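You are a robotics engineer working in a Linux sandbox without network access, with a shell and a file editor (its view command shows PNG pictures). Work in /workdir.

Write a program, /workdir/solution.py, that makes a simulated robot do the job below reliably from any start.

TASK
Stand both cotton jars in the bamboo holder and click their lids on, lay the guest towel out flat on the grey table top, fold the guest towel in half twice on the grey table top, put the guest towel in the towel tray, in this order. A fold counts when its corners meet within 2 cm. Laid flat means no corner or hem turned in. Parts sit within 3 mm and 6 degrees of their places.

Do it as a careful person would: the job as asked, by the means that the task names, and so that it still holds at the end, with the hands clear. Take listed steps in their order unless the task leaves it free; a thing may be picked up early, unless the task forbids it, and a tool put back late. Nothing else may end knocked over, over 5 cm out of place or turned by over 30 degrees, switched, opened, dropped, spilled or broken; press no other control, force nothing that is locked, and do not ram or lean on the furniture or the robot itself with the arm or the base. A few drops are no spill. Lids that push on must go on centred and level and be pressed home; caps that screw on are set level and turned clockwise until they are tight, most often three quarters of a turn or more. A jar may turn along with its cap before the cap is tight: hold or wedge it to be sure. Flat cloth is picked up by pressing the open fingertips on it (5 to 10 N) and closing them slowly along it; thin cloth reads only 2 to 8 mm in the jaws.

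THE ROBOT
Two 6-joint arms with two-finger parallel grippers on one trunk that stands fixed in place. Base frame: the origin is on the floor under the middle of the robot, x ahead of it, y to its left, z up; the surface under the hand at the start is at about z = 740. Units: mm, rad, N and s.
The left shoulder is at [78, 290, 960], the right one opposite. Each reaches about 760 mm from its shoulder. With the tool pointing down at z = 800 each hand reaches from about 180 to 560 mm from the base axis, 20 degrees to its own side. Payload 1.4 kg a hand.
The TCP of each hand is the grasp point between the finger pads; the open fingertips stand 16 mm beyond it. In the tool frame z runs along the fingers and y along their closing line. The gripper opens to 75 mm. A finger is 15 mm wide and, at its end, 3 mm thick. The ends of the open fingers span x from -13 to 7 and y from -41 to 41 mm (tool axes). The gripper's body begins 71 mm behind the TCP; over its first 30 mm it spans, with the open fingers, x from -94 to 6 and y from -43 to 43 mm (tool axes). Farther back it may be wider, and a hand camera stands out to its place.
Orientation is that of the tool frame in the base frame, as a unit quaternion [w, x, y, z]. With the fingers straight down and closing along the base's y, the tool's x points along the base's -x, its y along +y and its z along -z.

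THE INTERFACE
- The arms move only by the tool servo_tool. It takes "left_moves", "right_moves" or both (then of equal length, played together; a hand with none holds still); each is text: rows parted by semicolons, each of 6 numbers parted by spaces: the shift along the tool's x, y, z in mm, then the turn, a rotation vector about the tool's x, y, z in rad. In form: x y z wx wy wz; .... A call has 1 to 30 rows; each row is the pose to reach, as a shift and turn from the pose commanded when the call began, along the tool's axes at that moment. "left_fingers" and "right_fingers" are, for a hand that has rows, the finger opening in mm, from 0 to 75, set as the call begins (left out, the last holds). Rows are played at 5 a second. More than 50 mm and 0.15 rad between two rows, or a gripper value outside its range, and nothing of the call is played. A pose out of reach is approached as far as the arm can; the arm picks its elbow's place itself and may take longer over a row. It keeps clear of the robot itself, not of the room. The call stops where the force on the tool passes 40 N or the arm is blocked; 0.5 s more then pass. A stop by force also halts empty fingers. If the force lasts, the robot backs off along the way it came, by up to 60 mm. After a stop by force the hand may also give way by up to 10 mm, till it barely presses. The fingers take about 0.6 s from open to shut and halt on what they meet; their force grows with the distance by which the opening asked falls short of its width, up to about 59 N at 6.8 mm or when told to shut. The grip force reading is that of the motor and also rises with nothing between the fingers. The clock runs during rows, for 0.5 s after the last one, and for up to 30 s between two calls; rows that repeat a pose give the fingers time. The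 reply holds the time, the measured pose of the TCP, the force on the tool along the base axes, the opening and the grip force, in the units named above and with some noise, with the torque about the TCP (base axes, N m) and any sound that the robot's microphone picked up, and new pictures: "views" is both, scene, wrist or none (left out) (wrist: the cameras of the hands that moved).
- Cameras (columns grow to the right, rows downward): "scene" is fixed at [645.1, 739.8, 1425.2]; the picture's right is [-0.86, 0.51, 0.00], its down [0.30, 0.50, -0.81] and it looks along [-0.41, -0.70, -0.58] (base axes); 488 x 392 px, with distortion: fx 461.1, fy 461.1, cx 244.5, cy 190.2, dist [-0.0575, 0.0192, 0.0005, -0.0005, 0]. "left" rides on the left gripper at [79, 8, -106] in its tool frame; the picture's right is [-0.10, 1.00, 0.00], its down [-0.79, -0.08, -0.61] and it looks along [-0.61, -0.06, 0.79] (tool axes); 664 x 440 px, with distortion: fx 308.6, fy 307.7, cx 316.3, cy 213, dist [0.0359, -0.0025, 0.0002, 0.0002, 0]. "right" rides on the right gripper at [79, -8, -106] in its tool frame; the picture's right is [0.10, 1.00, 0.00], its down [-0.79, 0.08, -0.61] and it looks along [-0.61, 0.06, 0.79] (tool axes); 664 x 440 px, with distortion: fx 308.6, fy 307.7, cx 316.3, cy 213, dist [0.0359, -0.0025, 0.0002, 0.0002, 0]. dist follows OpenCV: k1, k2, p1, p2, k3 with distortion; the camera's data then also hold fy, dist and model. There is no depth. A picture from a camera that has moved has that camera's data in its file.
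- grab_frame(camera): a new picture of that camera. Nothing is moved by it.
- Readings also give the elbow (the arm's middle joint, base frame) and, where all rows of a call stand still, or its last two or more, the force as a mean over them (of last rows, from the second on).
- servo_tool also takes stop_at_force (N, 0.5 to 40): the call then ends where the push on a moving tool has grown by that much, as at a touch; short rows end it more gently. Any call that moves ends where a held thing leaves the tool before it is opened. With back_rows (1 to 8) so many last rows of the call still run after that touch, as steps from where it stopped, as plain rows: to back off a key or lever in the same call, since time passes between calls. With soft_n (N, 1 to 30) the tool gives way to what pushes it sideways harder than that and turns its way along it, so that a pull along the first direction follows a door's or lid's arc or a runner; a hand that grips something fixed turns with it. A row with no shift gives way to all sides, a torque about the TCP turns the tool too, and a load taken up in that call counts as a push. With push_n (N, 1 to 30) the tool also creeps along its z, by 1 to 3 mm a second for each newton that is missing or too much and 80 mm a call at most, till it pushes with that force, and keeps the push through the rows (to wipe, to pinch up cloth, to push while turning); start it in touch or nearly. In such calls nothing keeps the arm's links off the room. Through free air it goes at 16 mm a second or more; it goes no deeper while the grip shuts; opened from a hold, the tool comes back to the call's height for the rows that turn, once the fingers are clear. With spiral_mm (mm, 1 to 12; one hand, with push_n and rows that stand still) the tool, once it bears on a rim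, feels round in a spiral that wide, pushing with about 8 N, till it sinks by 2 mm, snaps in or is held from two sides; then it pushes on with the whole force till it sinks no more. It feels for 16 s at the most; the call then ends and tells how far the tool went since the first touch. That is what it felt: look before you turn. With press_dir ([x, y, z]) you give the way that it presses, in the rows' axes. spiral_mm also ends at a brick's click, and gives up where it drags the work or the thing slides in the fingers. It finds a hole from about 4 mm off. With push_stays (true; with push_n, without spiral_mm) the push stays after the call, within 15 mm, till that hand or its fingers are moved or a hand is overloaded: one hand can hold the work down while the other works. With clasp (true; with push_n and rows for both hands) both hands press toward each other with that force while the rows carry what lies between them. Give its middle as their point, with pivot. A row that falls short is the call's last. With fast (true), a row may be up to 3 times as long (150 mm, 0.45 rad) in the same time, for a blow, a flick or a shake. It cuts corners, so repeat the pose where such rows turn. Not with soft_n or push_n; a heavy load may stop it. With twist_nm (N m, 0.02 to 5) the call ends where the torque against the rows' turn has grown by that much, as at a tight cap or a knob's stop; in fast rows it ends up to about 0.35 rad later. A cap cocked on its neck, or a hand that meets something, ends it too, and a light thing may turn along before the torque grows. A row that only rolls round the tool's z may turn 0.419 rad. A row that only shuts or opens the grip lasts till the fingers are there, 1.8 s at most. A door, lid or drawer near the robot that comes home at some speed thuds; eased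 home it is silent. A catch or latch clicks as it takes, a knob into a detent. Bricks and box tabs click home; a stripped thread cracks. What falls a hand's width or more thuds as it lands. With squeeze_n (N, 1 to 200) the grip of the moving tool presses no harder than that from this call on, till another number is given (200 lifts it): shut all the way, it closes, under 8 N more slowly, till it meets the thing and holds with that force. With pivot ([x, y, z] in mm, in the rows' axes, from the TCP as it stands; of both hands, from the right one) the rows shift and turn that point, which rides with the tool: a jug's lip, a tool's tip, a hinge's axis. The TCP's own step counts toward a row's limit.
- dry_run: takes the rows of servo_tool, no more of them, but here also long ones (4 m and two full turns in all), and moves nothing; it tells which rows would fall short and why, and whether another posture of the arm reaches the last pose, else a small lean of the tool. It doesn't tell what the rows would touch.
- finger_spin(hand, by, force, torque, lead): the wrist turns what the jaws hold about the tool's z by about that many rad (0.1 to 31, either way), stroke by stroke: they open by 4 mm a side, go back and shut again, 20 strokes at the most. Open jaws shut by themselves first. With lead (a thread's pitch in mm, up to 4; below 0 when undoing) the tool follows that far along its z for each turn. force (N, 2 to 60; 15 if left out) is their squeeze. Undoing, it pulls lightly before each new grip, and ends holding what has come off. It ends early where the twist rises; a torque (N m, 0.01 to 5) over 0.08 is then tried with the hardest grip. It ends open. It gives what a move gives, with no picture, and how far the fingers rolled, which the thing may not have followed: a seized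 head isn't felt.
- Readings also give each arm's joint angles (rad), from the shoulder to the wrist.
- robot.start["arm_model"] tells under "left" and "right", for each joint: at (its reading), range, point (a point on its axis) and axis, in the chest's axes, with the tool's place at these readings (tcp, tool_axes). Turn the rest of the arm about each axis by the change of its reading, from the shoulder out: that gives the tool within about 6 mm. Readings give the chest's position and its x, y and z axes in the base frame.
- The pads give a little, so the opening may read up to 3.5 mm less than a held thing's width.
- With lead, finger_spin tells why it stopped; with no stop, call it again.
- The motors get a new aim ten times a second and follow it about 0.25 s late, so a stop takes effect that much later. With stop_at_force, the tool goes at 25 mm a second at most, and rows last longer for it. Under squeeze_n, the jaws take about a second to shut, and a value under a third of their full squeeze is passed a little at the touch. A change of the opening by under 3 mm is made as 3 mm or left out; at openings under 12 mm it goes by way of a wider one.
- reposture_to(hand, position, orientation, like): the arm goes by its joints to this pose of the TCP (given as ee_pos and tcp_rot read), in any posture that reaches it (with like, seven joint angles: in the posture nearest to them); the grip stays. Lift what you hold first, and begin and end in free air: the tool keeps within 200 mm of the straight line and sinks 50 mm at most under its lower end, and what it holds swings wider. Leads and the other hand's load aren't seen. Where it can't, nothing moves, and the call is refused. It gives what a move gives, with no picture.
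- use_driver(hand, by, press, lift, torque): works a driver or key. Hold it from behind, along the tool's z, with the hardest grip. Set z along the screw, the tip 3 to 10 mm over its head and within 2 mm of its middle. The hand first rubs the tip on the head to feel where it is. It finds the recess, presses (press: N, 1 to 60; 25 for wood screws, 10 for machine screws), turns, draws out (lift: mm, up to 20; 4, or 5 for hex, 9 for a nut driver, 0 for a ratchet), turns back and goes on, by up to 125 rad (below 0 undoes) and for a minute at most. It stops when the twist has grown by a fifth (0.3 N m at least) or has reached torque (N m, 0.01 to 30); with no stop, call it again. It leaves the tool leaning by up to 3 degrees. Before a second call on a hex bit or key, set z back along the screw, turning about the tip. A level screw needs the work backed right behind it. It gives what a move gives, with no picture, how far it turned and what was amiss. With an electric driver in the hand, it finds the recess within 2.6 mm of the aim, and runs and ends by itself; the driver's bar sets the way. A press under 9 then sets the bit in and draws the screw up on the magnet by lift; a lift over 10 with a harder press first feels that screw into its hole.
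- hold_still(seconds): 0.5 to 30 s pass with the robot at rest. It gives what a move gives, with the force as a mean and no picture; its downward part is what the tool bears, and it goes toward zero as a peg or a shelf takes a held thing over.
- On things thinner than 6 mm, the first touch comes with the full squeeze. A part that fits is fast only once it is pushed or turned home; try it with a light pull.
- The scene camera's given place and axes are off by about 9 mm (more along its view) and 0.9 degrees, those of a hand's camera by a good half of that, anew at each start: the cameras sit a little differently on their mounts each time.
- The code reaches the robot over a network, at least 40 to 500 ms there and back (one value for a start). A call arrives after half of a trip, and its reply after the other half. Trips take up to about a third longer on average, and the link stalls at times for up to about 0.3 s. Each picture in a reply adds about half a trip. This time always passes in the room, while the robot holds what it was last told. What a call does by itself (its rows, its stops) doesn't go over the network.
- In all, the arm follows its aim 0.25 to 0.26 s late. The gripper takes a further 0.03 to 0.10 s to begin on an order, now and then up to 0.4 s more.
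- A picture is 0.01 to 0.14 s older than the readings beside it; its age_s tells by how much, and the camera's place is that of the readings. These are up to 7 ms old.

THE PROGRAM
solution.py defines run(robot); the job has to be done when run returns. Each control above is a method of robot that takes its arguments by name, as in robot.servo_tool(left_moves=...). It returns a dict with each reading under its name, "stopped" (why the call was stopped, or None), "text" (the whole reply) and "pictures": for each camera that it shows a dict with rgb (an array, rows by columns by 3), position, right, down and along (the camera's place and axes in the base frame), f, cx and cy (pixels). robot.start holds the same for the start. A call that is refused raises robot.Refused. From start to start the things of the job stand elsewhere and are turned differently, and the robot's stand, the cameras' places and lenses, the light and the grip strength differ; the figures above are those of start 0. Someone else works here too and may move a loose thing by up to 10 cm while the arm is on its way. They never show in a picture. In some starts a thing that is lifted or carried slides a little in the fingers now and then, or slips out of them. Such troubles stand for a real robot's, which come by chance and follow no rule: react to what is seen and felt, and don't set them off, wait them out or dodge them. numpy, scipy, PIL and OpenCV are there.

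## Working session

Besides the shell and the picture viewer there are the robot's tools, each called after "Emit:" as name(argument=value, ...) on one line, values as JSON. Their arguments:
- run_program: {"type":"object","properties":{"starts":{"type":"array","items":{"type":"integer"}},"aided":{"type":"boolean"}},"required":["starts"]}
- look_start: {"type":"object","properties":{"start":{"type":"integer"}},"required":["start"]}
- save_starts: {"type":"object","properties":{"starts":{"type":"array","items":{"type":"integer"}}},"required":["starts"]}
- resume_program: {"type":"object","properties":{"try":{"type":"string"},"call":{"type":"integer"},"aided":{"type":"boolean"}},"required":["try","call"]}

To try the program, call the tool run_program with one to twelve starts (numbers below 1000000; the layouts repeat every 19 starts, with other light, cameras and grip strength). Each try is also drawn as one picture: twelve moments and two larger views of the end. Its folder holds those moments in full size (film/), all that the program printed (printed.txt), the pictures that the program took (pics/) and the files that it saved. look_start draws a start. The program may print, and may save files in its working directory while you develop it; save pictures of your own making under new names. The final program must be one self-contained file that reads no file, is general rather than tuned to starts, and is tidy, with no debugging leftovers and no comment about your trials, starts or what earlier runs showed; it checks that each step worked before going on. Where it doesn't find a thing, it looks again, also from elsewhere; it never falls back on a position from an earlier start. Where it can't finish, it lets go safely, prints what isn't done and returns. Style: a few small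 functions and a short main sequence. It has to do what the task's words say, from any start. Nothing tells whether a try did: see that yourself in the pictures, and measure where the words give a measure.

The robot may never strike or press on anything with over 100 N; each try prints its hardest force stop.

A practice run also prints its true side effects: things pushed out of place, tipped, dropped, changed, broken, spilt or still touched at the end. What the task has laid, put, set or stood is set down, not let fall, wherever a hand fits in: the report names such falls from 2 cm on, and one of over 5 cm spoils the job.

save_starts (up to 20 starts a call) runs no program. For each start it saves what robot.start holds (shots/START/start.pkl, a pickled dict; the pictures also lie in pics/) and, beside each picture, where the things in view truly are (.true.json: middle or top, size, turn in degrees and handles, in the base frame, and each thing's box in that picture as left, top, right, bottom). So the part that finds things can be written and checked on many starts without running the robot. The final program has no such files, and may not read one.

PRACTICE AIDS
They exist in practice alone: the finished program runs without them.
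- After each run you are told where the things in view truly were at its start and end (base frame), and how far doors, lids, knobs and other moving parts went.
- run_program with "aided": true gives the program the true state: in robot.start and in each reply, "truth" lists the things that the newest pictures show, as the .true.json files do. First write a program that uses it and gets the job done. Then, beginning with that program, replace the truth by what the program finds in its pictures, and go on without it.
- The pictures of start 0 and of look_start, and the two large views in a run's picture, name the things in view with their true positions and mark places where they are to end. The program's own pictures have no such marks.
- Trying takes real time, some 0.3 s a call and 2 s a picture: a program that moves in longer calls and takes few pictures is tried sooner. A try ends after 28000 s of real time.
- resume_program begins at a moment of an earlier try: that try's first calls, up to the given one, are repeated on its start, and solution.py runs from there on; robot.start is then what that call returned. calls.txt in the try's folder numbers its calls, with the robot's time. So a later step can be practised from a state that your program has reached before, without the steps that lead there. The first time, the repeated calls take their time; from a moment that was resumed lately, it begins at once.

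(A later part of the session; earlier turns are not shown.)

```bash
cd /workdir; cat src/p1_geometry.py src/p2_motion.py
```

```text
"""Stand two cotton jars in their holder and lid them; flatten, fold and put away a guest towel.

The arms' readings are centimetres and degrees off, so the program first looks round with the hand
cameras and fits the arms' errors together with the places of the things. All poses after that are
true ones: 4 x 4 matrices in the base frame, in millimetres.
"""
import copy
import itertools
from collections import namedtuple
from functools import cached_property

import cv2
import numpy as np
from scipy.ndimage import map_coordinates
from scipy.spatial.transform import Rotation

TABLE = 740.0
UP = np.array([0.0, 0.0, 1.0])


class Failed(Exception):
    """A step could not be done."""


# ---------------------------------------------------------------- geometry

def turn(vector):
    return cv2.Rodrigues(np.asarray(vector, float))[0]


def turn_of(rotation):
    sine = (rotation - rotation.T)[[2, 0, 1], [1, 2, 0]] / 2
    if np.trace(rotation) < 0:
        return Rotation.from_matrix(rotation).as_rotvec()
    return sine / np.sinc(np.arctan2(length(sine), (np.trace(rotation) - 1) / 2) / np.pi)


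def about_y(angle):
    return turn([0, angle, 0])


def about_z(angle):
    return turn([0, 0, angle])


def frame(place=(0, 0, 0), rotation=None):
    pose = np.eye(4)
    pose[:3, 3] = place
    if rotation is not None:
        pose[:3, :3] = rotation
    return pose


def nudge(twist):
    return frame(twist[:3], turn(twist[3:]))


def twist_of(pose):
    return np.r_[pose[:3, 3], turn_of(pose[:3, :3])]


def inverse(pose):
    return frame(-pose[:3, 3] @ pose[:3, :3], pose[:3, :3].T)


def carry(pose, points):
    return np.asarray(points, float) @ pose[:3, :3].T + pose[:3, 3]


def shifted(pose, shift):
    return frame(shift) @ pose


def raised(pose, z):
    return shifted(pose, UP * max(0, z - pose[2, 3]))


def between(first, last, share):
    swing = turn(share * turn_of(first[:3, :3].T @ last[:3, :3]))
    return frame(first[:3, 3] + share * (last[:3, 3] - first[:3, 3]), first[:3, :3] @ swing)


def length(vector):
    return np.sqrt(np.einsum("...i,...i", vector, vector))


def unit(vector):
    return vector / (length(vector)[..., None] + 1e-12)


def heading(vector):
    return np.arctan2(vector[1], vector[0])


def toward(angle):
    return np.array([np.cos(angle), np.sin(angle)])


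def left_of(vector):
    return np.stack([-vector[..., 1], vector[..., 0]], -1)


def at_height(place, z):
    return np.array([place[0], place[1], z])


def off_segment(points, first, last):
    share = np.clip((points - first) @ (last - first) / (length(last - first) ** 2 + 1e-9), 0, 1)
    return length(points - first - share[..., None] * (last - first))


# ---------------------------------------------------------------- the arms' geometry

DOWN = np.diag([-1.0, 1.0, -1.0])
LOWEST = np.array([-2.583, -1.536, 0.5, -1.536, 0.035, -2.059])
HIGHEST = np.array([3.019, 2.059, 3.054, 1.536, 3.107, 2.059])
UPPER_ARM, FOREARM, WRIST_DROP = 264.0, np.array([245.0, 0, 60]), 74.0
WRIST_TO_TCP = np.array([44.0, 0, 166.3])
# The arm's errors: six joint offsets, the shift and lean of its foot, the give of four joints.
USUAL_ERRORS = np.r_[np.zeros(10), -0.012, 0, 1e-3, 1.8e-3, 5.5e-3, 0.03]
ERROR_SPREAD = np.r_[0.02, 0.02, 0.02, 0.06, 0.04, 0.06, 12, 7, 6, 0.004, 0.008, 0.002, 5e-4, 1e-3, 2e-3, 0.016]
STIFFNESS = np.array([420.0, 420.0, 280.0, 24.0, 24.0, 24.0])
CAMERA_MOUNT = {"left": frame([79.5, 7.9, -105.7], turn([-0.496, -0.548, 1.602])),
                "right": frame([79.5, -7.9, -105.7], turn([-0.533, -0.484, 1.416]))}


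def aimed(bearing, tilt=0.0, spin=0.0):
    """The tool pointing down, leaned out along a bearing by tilt and rolled about its axis by spin."""
    return about_z(bearing) @ about_y(-tilt) @ about_z(spin) @ DOWN


class Arm:
    """One arm: its chain of joints, its fitted errors and its camera's mount."""

    def __init__(self, name):
        self.name = name
        self.side = 1.0 if name == "left" else -1.0
        self.foot = np.array([60.0, 300.0 * self.side, 960.0])
        self.errors = USUAL_ERRORS.copy()
        self.mount = CAMERA_MOUNT[name]
        self.white = self.reading = self.joints = self.opening = self.force = self.held = self.order = None
        self.calls = 0

    def chain(self, joints):
        """The tool's pose and the places of shoulder, elbow and the two wrist joints, as built."""
        rotation = about_z(-self.side * joints[0])
        places = [self.foot + rotation[:, 0] * 20]
        links = (UP * UPPER_ARM, FOREARM, -UP * WRIST_DROP)
        for angle, link in zip(joints[1:4] - [0, np.pi / 2, np.pi / 2], links):
            rotation = rotation @ about_y(angle)
            places.append(places[-1] + rotation @ link)
        rotation = rotation @ turn([self.side * (joints[4] - np.pi / 2), 0, 0])
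        rotation = rotation @ about_z(self.side * joints[5]) @ DOWN
        return frame(places[-1] + rotation @ WRIST_TO_TCP, rotation), np.array(places)

    def solve(self, pose):
        """The joint angles of a pose as built; one out of reach gives a straight elbow."""
        wrist = carry(pose, -WRIST_TO_TCP) - self.foot
        bearing = heading(wrist)
        m = about_z(-bearing) @ pose[:3, :3] @ DOWN
        pitch, sway = np.arctan2(m[0, 2], m[2, 2]), np.arcsin(np.clip(-m[1, 2], -1, 1))
        out = length(wrist[:2]) - 20 + WRIST_DROP * np.sin(pitch)
        up = wrist[2] + WRIST_DROP * np.cos(pitch)
        fore = length(FOREARM)
        bend = np.arccos(np.clip((out**2 + up**2 - UPPER_ARM**2 - fore**2) / (2 * UPPER_ARM * fore), -1, 1))
        shoulder = np.arctan2(out, up) - np.arctan2(fore * np.sin(bend), UPPER_ARM + fore * np.cos(bend))
        elbow = bend + np.arctan2(FOREARM[2], FOREARM[0])
        return np.array([-self.side * bearing, shoulder, elbow, pitch + np.pi - shoulder - elbow,
                         np.pi / 2 + self.side * sway, self.side * np.arctan2(m[1, 0], m[1, 1])])

    def load(self, joints):
        """The torque of the arm's own weight on its second to fifth joint, in N m."""
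        tool, places = self.chain(joints)
        middles = np.vstack([(places[:3] + places[1:]) / 2, places[3] + tool[:3, :3] @ [5, 0, 57]])
        weights = np.array([12.8, 9.8, 4.4, 11.3]) / 1000
        moments = np.array([weights[k:] @ (middles[k:, :2] - places[k, :2]) for k in range(4)])
        out = toward(-self.side * joints[0])
        return np.r_[moments[:3] @ out, self.side * np.cos(joints[1:4].sum()) * moments[3] @ left_of(out)]

    def truly(self, joints, errors=None, load=None):
        """Where the tool truly is when the motors read these angles."""
        errors = self.errors if errors is None else errors
        give = np.r_[0, errors[12:] * (self.load(joints) if load is None else load), 0]
        stand = frame(self.foot) @ nudge(errors[6:12]) @ frame(-self.foot)
        return stand @ self.chain(joints + errors[:6] + give)[0]

    def to_joints(self, pose):
        """The motor angles that put the tool truly at a pose."""
        stand = frame(self.foot) @ nudge(self.errors[6:12]) @ frame(-self.foot)
        joints = self.solve(inverse(stand) @ pose) - self.errors[:6]
        return joints - np.r_[0, self.errors[12:] * self.load(joints), 0]

    def slack(self, pose):
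        """How far, in rad, the joints stay from their ends, and the elbow from straight; below zero: out of reach."""
        joints = self.to_joints(pose)
        return min(((joints - LOWEST) * [1, 1, 0.5, 1, 1, 1]).min(), (HIGHEST - joints).min())

    def pressing(self, pose, force):
        """The order that makes the soft joints push straight down with a force, the tool resting at a pose."""
        joints = self.solve(pose)
        levers = self.chain(joints)[0][2, 3] - np.array([self.chain(joints + step)[0][2, 3] for step in np.eye(6) / 1000])
        return self.chain(joints + force * levers / STIFFNESS)[0]

    def swing(self, first, last):
        """Poses from one to another with the joints turning evenly, no lower than a straight line."""
        start, end = self.to_joints(first), self.to_joints(last)
        count = rows_between(first, last, ROW_SHIFT)
        path = [self.truly(start + (end - start) * (k + 1) / count) for k in range(count)]
        heights = np.linspace(first[2, 3], last[2, 3], count + 1)[1:]
        return [raised(pose, z) for pose, z in zip(path[:-1], heights)] + [last]

    def bearing(self, place):
        return heading(np.asarray(place)[:2] - self.foot[:2])

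    def distance(self, place):
        return length(np.asarray(place)[:2] - self.foot[:2])

    def polar(self, inward, distance, z, tilt=0.0, spin=0.0):
        """A pose by its bearing toward the robot's middle and its distance from the arm's foot."""
        bearing = -self.side * inward
        place = at_height(self.foot[:2] + distance * toward(bearing), z)
        return frame(place, aimed(bearing, tilt, -self.side * spin))

    def body(self):
        """Points along the arm and its hand, as they stand."""
        tool, places = self.chain(self.joints)
        line = np.vstack([places, carry(tool, [[-44, 0, -100], [0, 0, -30], [0, 0, -100], [79, 0, -106]])])
        return np.linspace(line[:-1], line[1:], 6).reshape(-1, 3)

    @property
    def pose(self):
        return self.truly(self.joints)

    @property
    def place(self):
        return self.pose[:3, 3]

    @property
    def aim(self):
        """The pose that the arm was last told to take."""
        return self.truly(self.solve(self.order))

    def built(self, pose):
        """What the arm reads when it truly is at a pose."""
        return self.chain(self.to_joints(pose))[0]


# ---------------------------------------------------------------- moving

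ROW_SHIFT, ROW_TURN = 45.0, 0.13


def rows_between(first, last, step):
    shift = length(last[:3, 3] - first[:3, 3])
    swing = length(turn_of(first[:3, :3].T @ last[:3, :3]))
    return int(np.ceil(max(1, shift / step, swing / ROW_TURN)))


class Rig:
    """The robot, commanded in true poses."""

    def __init__(self, robot):
        self.robot, self.heard, self.stopped = robot, "", False
        self.arms = (Arm("left"), Arm("right"))
        self.note(robot.start)
        for arm in self.arms:
            arm.order = arm.reading

    def other(self, arm):
        return self.arms[arm is self.arms[0]]

    def note(self, reply):
        self.reply = reply
        self.heard += str(reply.get("heard", ""))
        for arm in self.arms:
            w, x, y, z = reply[arm.name + "_tcp_rot"]
            arm.reading = frame(reply[arm.name + "_ee_pos"], Rotation.from_quat([x, y, z, w]).as_matrix())
            arm.joints = arm.solve(arm.reading)
            arm.opening = reply[arm.name + "_opening"]
            arm.force = np.array(reply[arm.name + "_ft_force"])

    def send(self, rows, fingers=None, **options):
        """Play {arm: [pose from the last order, ...]} in one call; tell whether it stopped early."""
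        for arm, poses in rows.items():
            options[arm.name + "_moves"] = "; ".join(" ".join("%.4f" % v for v in twist_of(p)) for p in poses)
            if fingers is not None:
                options[arm.name + "_fingers"] = fingers
        self.note(self.robot.servo_tool(**options))
        self.stopped = bool(self.reply["stopped"]) or any("out of reach" in key for key in self.reply)
        for arm, poses in rows.items():
            # The standing order is not told: after a stop or a push it is the reading, and near it otherwise.
            arm.calls = 1 if self.stopped or "push_n" in options else min(arm.calls + 1, 6)
            arm.order = between(arm.reading, arm.order @ poses[-1], 1 - 1 / arm.calls)
        return self.stopped

    def play(self, steps, views=None, **options):
        """Play {arm: [pose, ...]}, a row for each pose."""
        count = len(next(iter(steps.values())))
        for begin in range(0, count, 30):
            if views and begin + 30 >= count:
                options["views"] = views
            if self.send({arm: [inverse(arm.order) @ arm.built(pose) for pose in poses[begin:begin + 30]]
                          for arm, poses in steps.items()}, **options):
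                break
        return self.stopped

    def move(self, ways, step=ROW_SHIFT, rest=0, **options):
        """Move in straight lines through {arm: [pose, ...]}, both arms in time, and rest so many rows."""
        steps = {arm: [arm.aim] for arm in ways}
        for index in range(max(len(way) for way in ways.values())):
            goals = {arm: way[min(index, len(way) - 1)] for arm, way in ways.items()}
            count = max(rows_between(steps[arm][-1], goal, step) for arm, goal in goals.items())
            for arm, goal in goals.items():
                steps[arm] += [between(steps[arm][-1], goal, (k + 1) / count) for k in range(count)]
        return self.play({arm: poses[1:] + poses[-1:] * rest for arm, poses in steps.items()}, **options)

    def stay(self, arms, rows, **options):
        return self.send({arm: [np.eye(4)] * rows for arm in arms}, **options)

    def press(self, arm, force):
        """Push straight down from where the tool rests, slowly up to a force, and ease off again."""
        shares = np.r_[np.linspace(0.1, 1, 10), 1, 1, 0.7, 0.4, 0.15, 0]
        return self.send({arm: [inverse(arm.order) @ arm.pressing(arm.reading, force * share) for share in shares]})

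    def views(self, *arms):
        """Pictures from some hands, once they have come to rest."""
        for _ in range(4):
            before = [arm.place for arm in arms]
            self.stay(arms, 1, views="wrist")
            if max(length(arm.place - place) for arm, place in zip(arms, before)) < 2.5:
                break
        return [View(arm, self.reply["pictures"][arm.name], self.other(arm).body()) for arm in arms]
```

```bash
cd /workdir; cat src/p3_vision.py
```

```text
# ---------------------------------------------------------------- pictures

# A finger's outline as the hand camera sees it, with the jaws wide open (tool frame).
FINGER = np.array([[6.3, 60, -48.8], [6, 45.1, -12.1], [5.8, 40.2, 16], [4.6, 37.9, 16],
                   [-5.1, 37.6, 15.2], [-17.5, 37.6, 1.4], [-45, 39.3, -30]])


class View:
    """A hand camera's picture, with the reading of its arm."""

    def __init__(self, arm, picture, beside):
        self.arm, self.picture, self.beside = arm, picture, beside
        self.joints, self.opening = arm.joints, arm.opening

    @property
    def camera(self):
        return self.arm.truly(self.joints) @ self.arm.mount

    def pixels(self, points):
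        """Where points given in the camera's frame show in the picture."""
        lens = self.picture
        x, y = np.moveaxis(points[..., :2] / np.maximum(points[..., 2:], 1.0), -1, 0)
        r2 = np.minimum(x * x + y * y, 3.0)
        gain = 1 + float(lens["dist"][0]) * r2 + float(lens["dist"][1]) * r2 * r2
        return np.stack([lens["f"] * x * gain + lens["cx"], lens["fy"] * y * gain + lens["cy"]], -1)

    @cached_property
    def layers(self):
        """Brightness and colour differences, with the table as white."""
        rgb = cv2.GaussianBlur(self.picture["rgb"].astype(np.float32), (0, 0), 0.7) / self.arm.white
        red, green, blue = cv2.split(rgb)
        light = (red + green + blue) / 3
        return {"light": light, "dark": -light, "brown": red - blue, "pale": blue - red, "green": 2 * (green - red)}

    def coloured(self, name):
        light = self.layers["light"] + 0.05
        brown, green = self.layers["brown"] / light, self.layers["green"] / light
        if name == "bamboo":
            return (brown > 0.33) & (-green < 1.04 * brown) & (-green > 0.6 * brown)
        if name == "walnut":
            return (brown > 0.33) & (-green > 1.04 * brown)
        if name == "sage":
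            return (green > 0.17) & (green < 0.58) & (brown > -0.36 * green) & (brown < 0)
        if name == "teal":
            return (green > 0.5) & (brown < -0.38 * green)
        return (light > 0.6) & (abs(brown) < 0.07) & (abs(green) < 0.08)

    @cached_property
    def clear(self):
        """The pixels that neither this hand nor the other arm covers."""
        covered = np.zeros(self.picture["rgb"].shape[:2], np.uint8)
        to_camera = inverse(self.arm.mount)
        finger = np.vstack([FINGER, [[-45, 39, -70], [6, 62, -75]]]) - [0, (75 - self.opening) / 2, 0]
        for side in (1, -1):
            cv2.fillPoly(covered, [self.pixels(carry(to_camera, finger * [1, side, 1])).astype(np.int32)], 1)
        covered[int(self.pixels(carry(to_camera, [6, 0, -60]))[1]) - 15:] = 1
        for point in carry(inverse(self.camera), self.beside):
            if point[2] > 60 and length(point[:2]) < 1.7 * point[2]:
                radius = 60 * self.picture["f"] * length(point) / point[2] ** 2
                cv2.circle(covered, self.pixels(point).astype(int).tolist(), int(radius), 1, -1)
        clear = cv2.dilate(covered, np.ones((11, 11), np.uint8)) == 0
        clear[:2] = clear[:, :2] = clear[:, -2:] = False
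        return clear

    def without(self, things):
        """This view with the pixels left out that some things cover."""
        covered = np.zeros(self.clear.shape, np.uint8)
        for thing in things:
            near = carry(inverse(self.camera) @ thing.pose, drum(JAR_RADIUS + 2, (0, KINDS[thing.kind].height)))
            if near[:, 2].min() > 30:
                cv2.fillConvexPoly(covered, cv2.convexHull(self.pixels(near).astype(np.int32)), 1)
        view = copy.copy(self)
        view.layers, view.clear = self.layers, self.clear & (covered == 0)
        return view

    def from_above(self, image, grid, z):
        """An image of this view laid on a level plane, and how well each cell is seen (0: not at all)."""
        camera = self.camera.astype(np.float32)
        rays = np.dstack([grid.places, np.full(grid.places.shape[:2], z, np.float32)]) - camera[:3, 3]
        points = rays @ camera[:3, :3]
        where = self.pixels(points).astype(np.float32)
        distance = length(rays)
        seen = cv2.remap(self.clear.astype(np.uint8), where, None, cv2.INTER_NEAREST) > 0
        seen &= (points[..., 2] > 30) & (-rays[..., 2] > 0.4 * distance)
        sharpness = -rays[..., 2] * 400 / distance**2
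        return cv2.remap(image.astype(np.float32), where, None, cv2.INTER_LINEAR), seen * sharpness


class Grid:
    """Square cells on the table; rows run along y and columns along x."""

    def __init__(self, centre, reach, cell):
        steps = np.arange(-int(reach / cell), int(reach / cell) + 1) * cell
        self.cell = cell
        self.places = (np.dstack(np.meshgrid(steps, steps)) + np.asarray(centre)[:2]).astype(np.float32)

    def index(self, places):
        return (np.asarray(places)[..., :2] - self.places[0, 0]) / self.cell

    def read(self, image, places):
        return sample(image, self.index(places))


def sample(image, where):
    return map_coordinates(image, [where[..., 1], where[..., 0]], float, order=1)


def table_white(pictures):
    """The colour that the table has for one camera."""
    rgb = np.vstack([p["rgb"][:170:4, ::4].reshape(-1, 3) for p in pictures]).astype(np.float32)
    light = rgb.mean(1, keepdims=True) + 1
    bright = light[:, 0] > np.percentile(light, 85)
    tint = np.median((rgb / light)[bright], 0)
    alike = (abs(rgb / light - tint).max(1) < 0.025) & (light[:, 0] > 0.7 * light[bright].min())
    return tint * np.median(light[alike])


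# ---------------------------------------------------------------- shapes, and fitting them to pictures

def ring(radius, z, x=0.0):
    angles = np.linspace(0, 2 * np.pi, 48, endpoint=False)
    return np.c_[x + radius * np.cos(angles), radius * np.sin(angles), np.full(48, z)]


def slab(long, wide, heights):
    return np.array(list(itertools.product((-long / 2, long / 2), (-wide / 2, wide / 2), heights)))


def drum(radius, heights):
    return np.vstack([ring(radius, z) for z in heights])


JAR_RADIUS, JAR_HEIGHT = 24.5, 70.0
LID_PLUG, LID_TOP, KNOB_TOP = 6.0, 12.6, 28.0
POCKET_SPACING, POCKET_FLOOR, HOLDER_TOP = 43.0, 8.0, 20.0
JARS = ("green jar", "white jar")

# size: the footprint (one number: round). spot: a colour, its height, the cell to search with, and the
# bands, by distance from the footprint's edge, that have the colour and that lack it. outlines: convex
# bodies, each with the layer that is higher inside it and the pixels by which blur makes it look wider.
Kind = namedtuple("Kind", "size height spot outlines")
KINDS = {
    "holder": Kind((160, 72), HOLDER_TOP, ("bamboo", 10, 5, (-40, -3), (12, 20)),
                   [(slab(160.4, 72.1, (0.6, HOLDER_TOP)), "brown", -0.26)]
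                   + [(ring(25.9, 19.8, x), "dark", -0.12) for x in (-POCKET_SPACING, POCKET_SPACING)]),
    "tray": Kind((230, 290), 25, ("walnut", 12, 10, (-50, -6), (14, 34)),
                 [(slab(227, 287.4, (4.8, 26.9)), "brown", -0.26)]),
    "table": Kind((1400, 700), 0, ("grey", 0, 16, (-90, -8), (8, 70)), [(slab(1400.7, 697, (-1.1,)), "light", 0.58)]),
    "lid": Kind((49,), KNOB_TOP, ("bamboo", 10, 2.5, (-25, -3), (6, 12)),
                [(drum(24.4, (LID_PLUG, LID_TOP)), "brown", -0.26)]),
    "green jar": Kind((49,), JAR_HEIGHT, ("sage", 69, 1.5, (-3, -0.5), (-25, -15)),
                      [(drum(24.3, (1.5, 70.4)), "green", -0.14)]),
    "white jar": Kind((49,), JAR_HEIGHT, ("ridge", 69.8, 1.5, (-2.5, -0.5), (-7, -4.5)),
                      [(ring(22.4, 69.8), "dark", -0.7), (ring(23.8, 69.8), "light", 0.5)]),
    "held jar": Kind((49,), JAR_HEIGHT, None, [(drum(24.6, (0, 70)), "pale", 0), (ring(22.9, 70.8), "dark", -0.7)]),
    "towel": Kind((240,), 60, None, []),
}


def outside(kind, places):
    """How far places, in a thing's own frame, lie outside its footprint."""
    size = np.array(KINDS[kind].size)
    if len(size) == 1:
        return length(places[..., :2]) - size[0] / 2
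    beyond = abs(places[..., :2]) - size / 2
    return length(np.maximum(beyond, 0)) + np.minimum(beyond.max(-1), 0)


def evidence(views, colour, grid, z):
    """From -1 to 1: how surely each cell has a colour, over all views that see it."""
    total, weight = 0.0, 1e-6
    for view in views:
        if colour == "ridge":
            light, seen = view.from_above(view.layers["light"], grid, z)
            vote = np.clip((light / (cv2.GaussianBlur(light, (0, 0), 2.5) + 0.05) - 0.96) / 0.04, -1, 1)
        else:
            vote, seen = view.from_above(view.coloured(colour) * 2.0 - 1, grid, z)
        total, weight = total + vote * seen**2, weight + seen**2
    return (total / weight).astype(np.float32)


def spot(views, kind, centre, reach, foot=TABLE, count=1):
    """The likeliest rough poses of a kind of thing near a place, as (score, pose)."""
    size = KINDS[kind].size
    colour, z, cell, with_colour, without = KINDS[kind].spot
    span = length(size) / 2 + max(without[1], 2)
    grid, stencil = Grid(centre, reach + span, cell), Grid((0, 0), span, cell)
    votes = evidence(views, colour, grid, foot + z)
    yaws = np.arange(0, np.pi, 4 * cell / length(size)) if len(size) == 2 else [0.0]
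    scores = []
    for yaw in yaws:
        away = outside(kind, stencil.places @ about_z(yaw)[:2, :2])
        within, around = ((away >= low) & (away <= high) for low, high in (with_colour, without))
        pattern = (within / within.sum() - around / around.sum()) / 2
        scores.append(cv2.filter2D(votes, -1, pattern.astype(np.float32), borderType=cv2.BORDER_CONSTANT))
    best = np.where(length(grid.places - np.asarray(centre)[:2]) <= reach, np.max(scores, 0), -1)
    found = []
    for _ in range(count):
        at = np.unravel_index(best.argmax(), best.shape)
        yaw = yaws[np.argmax([score[at] for score in scores])]
        found.append((best[at], frame(at_height(grid.places[at], foot), about_z(yaw))))
        best[length(grid.places - grid.places[at]) < 0.9 * min(size)] = -1
    return found


def silhouette(seen, body):
    """Points, three pixels or so apart, on the outline of a convex body, and the outline's direction."""
    near = carry(seen, body)
    if near[:, 2].min() > 30:
        corners = body[cv2.convexHull((near[:, :2] / near[:, 2:]).astype(np.float32), returnPoints=False)[:, 0]]
    else:
        corners = body[cv2.convexHull(body[:, :2].astype(np.float32), clockwise=True, returnPoints=False)[:, 0]]
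    return along(corners, np.roll(corners, -1, 0), max(length(near).min() / 100, length(np.ptp(body, axis=0)) / 150))


def along(starts, ends, spacing):
    counts = np.maximum(1, length(ends - starts) / spacing).astype(int)
    shares = np.concatenate([(np.arange(n) + 0.5) / n for n in counts])[:, None]
    starts, ends = np.repeat(starts, counts, 0), np.repeat(ends, counts, 0)
    return starts + shares * (ends - starts), unit(ends - starts)


def edge_offsets(view, seen, points, directions, layer, blur, reach):
    """For outline points: how they move in the picture with the thing's twist, how far off their
    edges are (nan: none), and which of them are in sight."""
    near = carry(seen, points)
    where = view.pixels(near)
    outward = -left_of(unit(view.pixels(near + 0.01 * directions @ seen[:3, :3].T) - where))
    steps = np.arange(-reach - 1, reach + 1.1, 0.25)
    across = where[:, None] + steps[:, None] * outward[:, None]
    in_sight = (near[:, 2] > 30) & (sample(view.clear, across[:, ::8]).min(1) > 0.99)
    profile = sample(view.layers[layer], across)
    drop = profile[:, :-4] - profile[:, 4:]
    best = drop.argmax(1)
    sharp = (drop.max(1) > 0.025) & (best > 0) & (best < drop.shape[1] - 1)
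    depth = np.maximum(near[:, 2:], 30)
    pull = np.c_[outward, -(outward * near[:, :2] / depth).sum(1)] * view.picture["f"] / depth @ seen[:3, :3]
    return np.c_[pull, np.cross(points, pull)], np.where(sharp, steps[2:-2][best] - blur, np.nan), in_sight


Fit = namedtuple("Fit", "seen gain offset shown matched")
ON_TABLE = np.array([30, 30, 1.0, 0.005, 0.005, 0.3])
ROUGHLY = np.array([30, 30, 15, 0.03, 0.03, 0.3])


def fit_outlines(view, seen, trace, reach, spread):
    """Fit a thing's pose in the camera's frame to the edges along trace(pose).

    The fit tells what the edges say of a further twist (gain @ twist = offset, in units of their
    noise), the share of the outline that is in sight and the share of that with an edge on it.
    """
    guess = seen
    for reach in np.maximum(2, reach * np.array([1, 0.7, 0.4, 0.2, 0.1, 0])):
        parts = [edge_offsets(view, seen, *part, np.round(reach)) for part in trace(seen)]
        gain, offset, in_sight = (np.concatenate(column) for column in zip(*parts))
        used = in_sight & np.isfinite(offset)
        if used.sum() < 12:
            return None
        gain, offset, twist = gain[used], offset[used], np.zeros(6)
        for tolerance in (reach, reach / 2, reach / 4):
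            weight = np.sqrt(min(1, 20 / used.sum())) / 0.25 / np.hypot(1, (offset - gain @ twist) / tolerance) ** 2
            twist = np.linalg.lstsq(np.vstack([gain * weight[:, None], np.diag(1 / spread)]),
                                    np.r_[offset * weight, twist_of(inverse(seen) @ guess) / spread])[0]
        seen, offset = seen @ nudge(twist), offset - gain @ twist
    summary = np.linalg.qr(np.c_[gain, offset] * weight[:, None], "r")[:6]
    return Fit(seen, summary[:, :6], summary[:, 6], in_sight.mean(), (abs(offset) < 0.8).sum() / in_sight.sum())


def fit(view, kind, pose, reach, spread=ON_TABLE):
    """Fit a kind of thing to a view, from a rough pose; a jar in its pocket has its foot hidden."""
    hidden = 11 if kind in JARS and pose[2, 3] > TABLE + 4 else -np.inf

    def trace(seen):
        return [(*silhouette(seen, np.maximum(body, [-np.inf, -np.inf, hidden])), layer, blur)
                for body, layer, blur in KINDS[kind].outlines]

    return fit_outlines(view, inverse(view.camera) @ pose, trace, reach, spread)


def fit_mount(arm, pictures):
    """Find how the camera sits on its hand from the open fingers, which stand still in all pictures."""
    mean = dict(pictures[0], rgb=np.mean([p["rgb"] for p in pictures], 0))
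    view = View(arm, mean, [])
    view.clear = np.ones(mean["rgb"].shape[:2], bool)
    built = CAMERA_MOUNT[arm.name]
    fingers = [carry(inverse(built), finger) for finger in (FINGER[::-1], FINGER * [1, -1, 1])]
    points, directions = along(np.vstack([f[:-1] for f in fingers]), np.vstack([f[1:] for f in fingers]), 1.5)
    shifts = np.array(list(itertools.product(np.arange(-16, 17.0), np.arange(-16, 17.0), np.arange(-15, 16.0, 3))))
    where = view.pixels(points[::3] + shifts[:, None])
    outward = -3 * left_of(unit(view.pixels(points + 0.01 * directions) - view.pixels(points)))[::3]
    contrast = sample(view.layers["dark"], where - outward) - sample(view.layers["dark"], where + outward)
    first = frame(shifts[np.minimum(contrast, 0.4).mean(1).argmax()])
    found = fit_outlines(view, first, lambda _: [(points, directions, "dark", 0)], 6, np.r_[[4.0] * 3, [0.006] * 3])
    if found:
        arm.mount = built @ inverse(found.seen)
```

```bash
cd /workdir; cat src/p4_scene.py
```

```text
# ---------------------------------------------------------------- the things on the table

class Thing:
    """A thing of some kind; its pose has the origin in the middle of its foot."""

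    def __init__(self, kind, pose):
        self.kind, self.pose = kind, pose

    @property
    def place(self):
        return self.pose[:3, 3]


Sighting = namedtuple("Sighting", "arm joints thing fit")
SIGHTING_NOISE = np.array([0.4, 0.4, 0.4, 0.0015, 0.0015, 0.0015])


def adjust(arms, sightings, rounds=8):
    """Fit the arms' errors and the things' places to all sightings; tell each sighting's misfit."""
    things = list(dict.fromkeys(s.thing for s in sightings))
    postures = {id(s.joints): (s.arm, s.joints, s.arm.load(s.joints)) for s in sightings}
    whiten = np.array([np.linalg.inv(np.linalg.cholesky(np.eye(6) + s.fit.gain * SIGHTING_NOISE**2 @ s.fit.gain.T))
                       for s in sightings])
    count = len(USUAL_ERRORS)
    scale = np.r_[ERROR_SPREAD, 100, 100, 1]
    columns = np.array([np.r_[count * arms.index(s.arm) + np.arange(count),
                              2 * count + 3 * things.index(s.thing) + np.arange(3)] for s in sightings])

    def slide(step):
        return nudge([step[0], step[1], 0, 0, 0, step[2]])

    def misfits(change):
        cameras = {key: inverse(arm.truly(joints, arm.errors + change[:count], load) @ arm.mount)
                   for key, (arm, joints, load) in postures.items()}
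        moved = slide(change[count:])
        twists = [twist_of(inverse(s.fit.seen) @ cameras[id(s.joints)] @ s.thing.pose @ moved) for s in sightings]
        raw = [s.fit.gain @ twist - s.fit.offset for s, twist in zip(sightings, twists)]
        return np.einsum("nij,nj->ni", whiten, raw)

    for _ in range(rounds):
        misfit = misfits(0 * scale)
        slopes = np.stack([(misfits(1e-4 * change) - misfit) / 1e-4 for change in np.diag(scale)], -1)
        weight = 1 / np.hypot(1, length(misfit) / max(4, 2 * np.median(length(misfit))))
        design = np.zeros((len(sightings), 6, 2 * count + 3 * len(things)))
        np.put_along_axis(design, columns[:, None].repeat(6, 1), slopes * weight[:, None, None], 2)
        design = design.reshape(-1, design.shape[2])
        drift = np.r_[np.ravel([(arm.errors - USUAL_ERRORS) / ERROR_SPREAD for arm in arms]), [0] * 3 * len(things)]
        step = -np.linalg.solve(design.T @ design + np.eye(len(drift)),
                                design.T @ (misfit * weight[:, None]).ravel() + drift)
        for arm, change in zip(arms, step[:2 * count].reshape(2, -1)):
            arm.errors = arm.errors + change * ERROR_SPREAD
        for thing, change in zip(things, step[2 * count:].reshape(-1, 3)):
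            thing.pose = thing.pose @ slide(change * scale[count:] * [1, 1, len(KINDS[thing.kind].size) - 1])
    return length(misfits(0 * scale))


def convincing(found, shown=0.6, matched=0.6):
    return found is not None and found.shown >= shown and found.matched >= matched


def first_sightings(views, kind):
    """Sightings of a thing that there is one of, each view on its own, before the arms are fitted."""
    finds = []
    for view in views:
        score, pose = spot([view], kind, view.arm.foot, 800)[0]
        found = fit(view, kind, pose, 10, ROUGHLY) if score > 0.45 else None
        if convincing(found):
            finds.append((view, pose, found))
    if not finds:
        return []
    middle = min((pose for _, pose, _ in finds), key=lambda p: sum(length(p - q)[:2].sum() for _, q, _ in finds))
    thing, sightings = Thing(kind, middle), []
    for view, pose, found in finds:
        if pose[:3, 0] @ middle[:3, 0] < 0:
            found = fit(view, kind, pose @ frame(rotation=about_z(np.pi)), 10, ROUGHLY)
        if found and length(pose[:2, 3] - middle[:2, 3]) < 130 and abs(pose[:3, 0] @ middle[:3, 0]) > 0.9:
            sightings.append(Sighting(view.arm, view.joints, thing, found))
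    return sightings


# Where the hands look from at first: degrees inward, distance, height, degrees of tilt and of spin.
SURVEY = [(-70, 200, 985, -5, 0), (-30, 190, 975, -10, 0), (-15, 330, 1120, 35, 100), (0, 190, 975, -10, 0),
          (10, 330, 990, 5, 0), (15, 300, 920, 10, 35), (25, 330, 1120, 35, -100), (38, 330, 1000, 5, 0),
          (48, 210, 975, -10, 0)]
NEEDED = {"table": 1, "holder": 1, "tray": 1, "lid": 2, "green jar": 1, "white jar": 1}


def hand_points(opening):
    """Points on the fingers, the gripper's body and the camera, in the tool's frame."""
    finger = np.vstack([FINGER, [[-20, 45, -12], [6, 62, -72], [-45, 55, -72]]]) - [0, (75 - opening) / 2, 0]
    finger = np.vstack([finger, (finger + np.roll(finger, 1, 0)) / 2])
    body = np.array(list(itertools.product((-94, -60, -27, 6), (-43, 0, 43), (-71, -105, -150))))
    camera = np.array(list(itertools.product((40, 65, 93), (-22, 22), (-96, -125))))
    return np.vstack([finger, finger * [1, -1, 1], body, camera])


class Scene:
    """What is known of the things on the table, and moves that keep clear of them."""

    def __init__(self, rig):
        self.rig, self.things, self.sightings, self.barred = rig, [], [], []

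    def all(self, *kinds):
        return [thing for thing in self.things if thing.kind in kinds]

    def one(self, kind):
        return self.all(kind)[0]

    def inside_table(self, places):
        return -outside("table", carry(inverse(self.one("table").pose), np.insert(places[..., :2], 2, 0, -1)))

    def stand_gap(self, points):
        """The least distance of some points from the robot's platform and from the feet of its arms."""
        gaps = [(abs(points - [50, 0, 828]) - [118, 437, 33]).max(1)]
        gaps += [np.maximum(length((points - arm.foot)[:, :2]) - 66, abs(points[:, 2] - 930) - 80) for arm in self.rig.arms]
        return np.min(gaps)

    def gap(self, points, ignore=()):
        """The least distance of some points from the things and from the robot's stand."""
        gaps = [self.stand_gap(points)]
        for thing in self.things:
            if thing.kind != "table" and thing not in ignore:
                local = carry(inverse(thing.pose), points)
                gaps.append(np.maximum(outside(thing.kind, local), local[:, 2] - KINDS[thing.kind].height).min())
        return min(gaps)

    def room(self, arm, pose, opening=None, ignore=()):
        """The least distance of a hand, and of what it holds, from anything.

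        The robot keeps its own distance from its stand, and goes by its readings for that.
        """
        points = hand_points(arm.opening if opening is None else opening)
        as_read = self.stand_gap(carry(arm.built(pose), points)) - 2
        if arm.held:
            points = np.vstack([points, carry(arm.held.pose, drum(JAR_RADIUS, (0, 20))[::4])])
        points = carry(pose, points)
        return min(as_read, self.gap(points, ignore), points[:, 2].min() - TABLE)

    def way(self, arm, goal, room=12):
        """The lowest way to a pose that has room, or else the one with most room: up, across and down."""
        start, best = arm.aim, (-np.inf, None)
        room = min(room, max(12, min(self.room(arm, start), self.room(arm, goal)) - 5))
        for level in np.arange(min(start[2, 3], goal[2, 3]), max(start[2, 3], goal[2, 3], 980) + 12, 12):
            across = [raised(start, level)] + arm.swing(raised(start, level), raised(goal, level))
            halves = [between(a, b, 0.5) for a, b in zip(across, across[1:])]
            least = min(min(self.room(arm, pose), 1000 * arm.slack(pose)) for pose in across[1:-1] + halves)
            if least >= room:
                return across + [goal]
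            best = max(best, (least, across), key=lambda way: way[0])
        return best[1] + [goal]

    def go(self, goals, room=12, **options):
        return self.rig.move({arm: self.way(arm, goal, room) for arm, goal in goals.items()}, **options)

    def look(self, goals, room=40, **options):
        self.go(goals, room, rest=1, **options)
        return self.rig.views(*goals)

    def park(self, *arms):
        goals = {arm: arm.polar(-0.3, 240, 980) for arm in arms}
        goals = {arm: goal for arm, goal in goals.items() if length(arm.place - goal[:3, 3]) > 30}
        if goals:
            self.go(goals, room=40)

    def viewpoint(self, arm, place, distance, swerve=0.0):
        """The steepest pose from which a hand's camera sees a place well clear of the fingers."""
        ahead = arm.mount[:3, 3] + distance * np.array([-0.29, 0, 0.957])
        for tilt, closer in itertools.product(np.radians(np.arange(-15, 55, 5)), (1, 0.87)):
            rotation = aimed(arm.bearing(place) + swerve, tilt)
            pose = frame(place - rotation @ (ahead * [1, 1, closer]), rotation)
            if arm.slack(pose) > 0.06 and self.room(arm, pose, 75) > 25 and pose[2, 3] > TABLE + 125:
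                return pose
        return None

    def sight(self, views, reach):
        """Fit each thing in each view, from where it is thought to be."""
        sightings = []
        for view, thing in itertools.product(views, self.all(*NEEDED)):
            bare = view.without(self.all(*JARS)) if thing.kind == "holder" else view
            found = fit(bare, thing.kind, thing.pose, reach, ROUGHLY)
            if convincing(found, 0.45 if len(KINDS[thing.kind].size) == 1 else 0.05, 0.5):
                sightings.append(Sighting(view.arm, view.joints, thing, found))
        return sightings

    def discover(self, views, kind):
        """Add the things of a kind that are still missing and that the views bear out."""
        for score, pose in spot(views, kind, (350, 0), 720, count=5):
            thing = Thing(kind, pose)
            if len(self.all(kind)) == NEEDED[kind] or score < (0.2 if kind == "table" else 0.4):
                break
            if kind == "table" or (self.inside_table(thing.place) > 0 and self.gap(thing.place[None], self.all("towel")) > 10
                                   and any(convincing(fit(v, kind, pose, 6, ROUGHLY), 0.35) for v in views)):
                self.things.append(thing)

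    def missing(self):
        return [kind for kind, count in NEEDED.items() if len(self.all(kind)) < count]

    def learn(self, views, reach):
        """Look for what is missing, and fit arms and things to the views anew."""
        for kind in self.missing():
            self.discover(views, kind)
        self.sightings = self.sight(views, reach)
        adjust(self.rig.arms, self.sightings, 5)

    def least_seen(self, views):
        """The place on the table, within an arm's reach, of which the views show least."""
        grid = Grid((350, 0), 720, 20)
        seen = np.max([view.from_above(view.clear, grid, TABLE + 50)[1] for view in views], 0)
        near = np.min([length(grid.places - arm.foot[:2]) for arm in self.rig.arms], 0) < 700
        lack = cv2.blur(near * (self.inside_table(grid.places) > 20) * np.maximum(0, 0.6 - seen), (7, 7))
        return at_height(grid.places[np.unravel_index(lack.argmax(), lack.shape)], TABLE + 30)

    def survey(self):
        """Look round, find the things and fit the arms' errors to them, from coarse to fine."""
        arms, views = self.rig.arms, []
        for posts in zip(SURVEY[::-1], SURVEY):
            views += self.look({arm: arm.polar(np.radians(p[0]), p[1], p[2], *np.radians(p[3:]))
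                                for arm, p in zip(arms, posts)})
        self.calibrate(views)
        grid = Grid((350, 0), 500, 10)
        heap = cv2.blur(evidence(views, "teal", grid, TABLE + 15), (17, 17)) - length(grid.places) / 2000
        self.things.append(Thing("towel", frame(at_height(grid.places.reshape(-1, 2)[heap.argmax()], TABLE))))
        for _ in range(6):
            if not self.missing():
                return
            place = self.least_seen(views)
            arm = min(arms, key=lambda arm: arm.distance(place))
            pose = self.viewpoint(arm, place, 380)
            if pose is not None:
                self.park(self.rig.other(arm))
                views += self.look({arm: pose})
                self.learn(views, 5)
        if self.missing():
            raise Failed("found no " + " and no ".join(self.missing()))

    def calibrate(self, views):
        arms = self.rig.arms
        for arm in arms:
            pictures = [view.picture for view in views if view.arm is arm]
            arm.white = table_white(pictures)
            fit_mount(arm, pictures)
        first = first_sightings(views, "holder") + first_sightings(views, "tray")
        if first:
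            adjust(arms, first)
        self.discover(views, "table")
        if not self.things:
            raise Failed("found no table")
        for reach in (35, 15):
            adjust(arms, first + self.sight(views, reach), 5)
        for reach in (8, 4):
            self.learn(views, reach)

    def moved(self, thing, pose):
        """Note a thing's new pose, with what stands on it; the sightings made so far keep the old ones."""
        change = pose @ inverse(thing.pose)
        riders = [other for other in self.things if other.place[2] > thing.place[2] + 1
                  and outside(thing.kind, carry(inverse(thing.pose), other.place)) < 0]
        for one in [thing] + riders:
            before = copy.copy(one)
            self.sightings = [s._replace(thing=before) if s.thing is one else s for s in self.sightings]
            one.pose = change @ one.pose

    def measure(self, view, thing, shown=0.2):
        """A thing's pose as one view shows it, if it is about where it was."""
        bare = view.without(self.all(*JARS)) if thing.kind == "holder" else view
        found = fit(bare, thing.kind, thing.pose, 8)
        if not convincing(found, shown, 0.4 if thing.kind == "white jar" else 0.6):
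            return None
        pose = view.camera @ found.seen
        yaw = heading(pose[:, 0]) * (len(KINDS[thing.kind].size) - 1)
        return frame(at_height(pose[:2, 3], thing.place[2]), about_z(yaw))

    def refind(self, view, thing, near=None):
        """Measure a thing anew, also if someone has moved it; tell how far off it was (None: not found)."""
        before = thing.place
        pose = self.measure(view, thing)
        if pose is None:
            others = [other.place for other in self.all(thing.kind) if other is not thing]
            for score, guess in spot([view], thing.kind, before if near is None else near, 150, before[2], count=2):
                if pose is None and score > 0.3 and all(length(guess[:2, 3] - p[:2]) > 25 for p in others):
                    if guess[:3, 0] @ thing.pose[:3, 0] < 0:
                        guess = guess @ frame(rotation=about_z(np.pi))
                    pose = self.measure(view, Thing(thing.kind, guess), 0.4)
        if pose is None:
            return None
        if length(twist_of(inverse(thing.pose) @ pose) * [1, 1, 1, 0, 0, 80 * (thing.kind == "holder")]) > 4:
            self.moved(thing, pose)
        self.sightings += self.sight([view], 5)
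        adjust(self.rig.arms, self.sightings, 2)
        pose = self.measure(view, thing)
        thing.pose = thing.pose if pose is None else pose
        return length(thing.place - before)

    def search(self, thing, also=()):
        """Look for a thing from above, where it was and at other places, from one side after the other."""
        for swerve, place in itertools.product((0, 0.7, -0.7), [thing.place, *also]):
            place = at_height(place, thing.place[2] + KINDS[thing.kind].height / 2)
            for arm in sorted(self.rig.arms, key=lambda arm: (arm.held is not None, arm.distance(place))):
                pose = self.viewpoint(arm, place, 360, swerve)
                if pose is not None:
                    self.park(self.rig.other(arm))
                    view = self.look({arm: pose})[0]
                    if self.refind(view, thing, place) is not None:
                        return view
                    break
        raise Failed("the %s is not to be found" % thing.kind)
```

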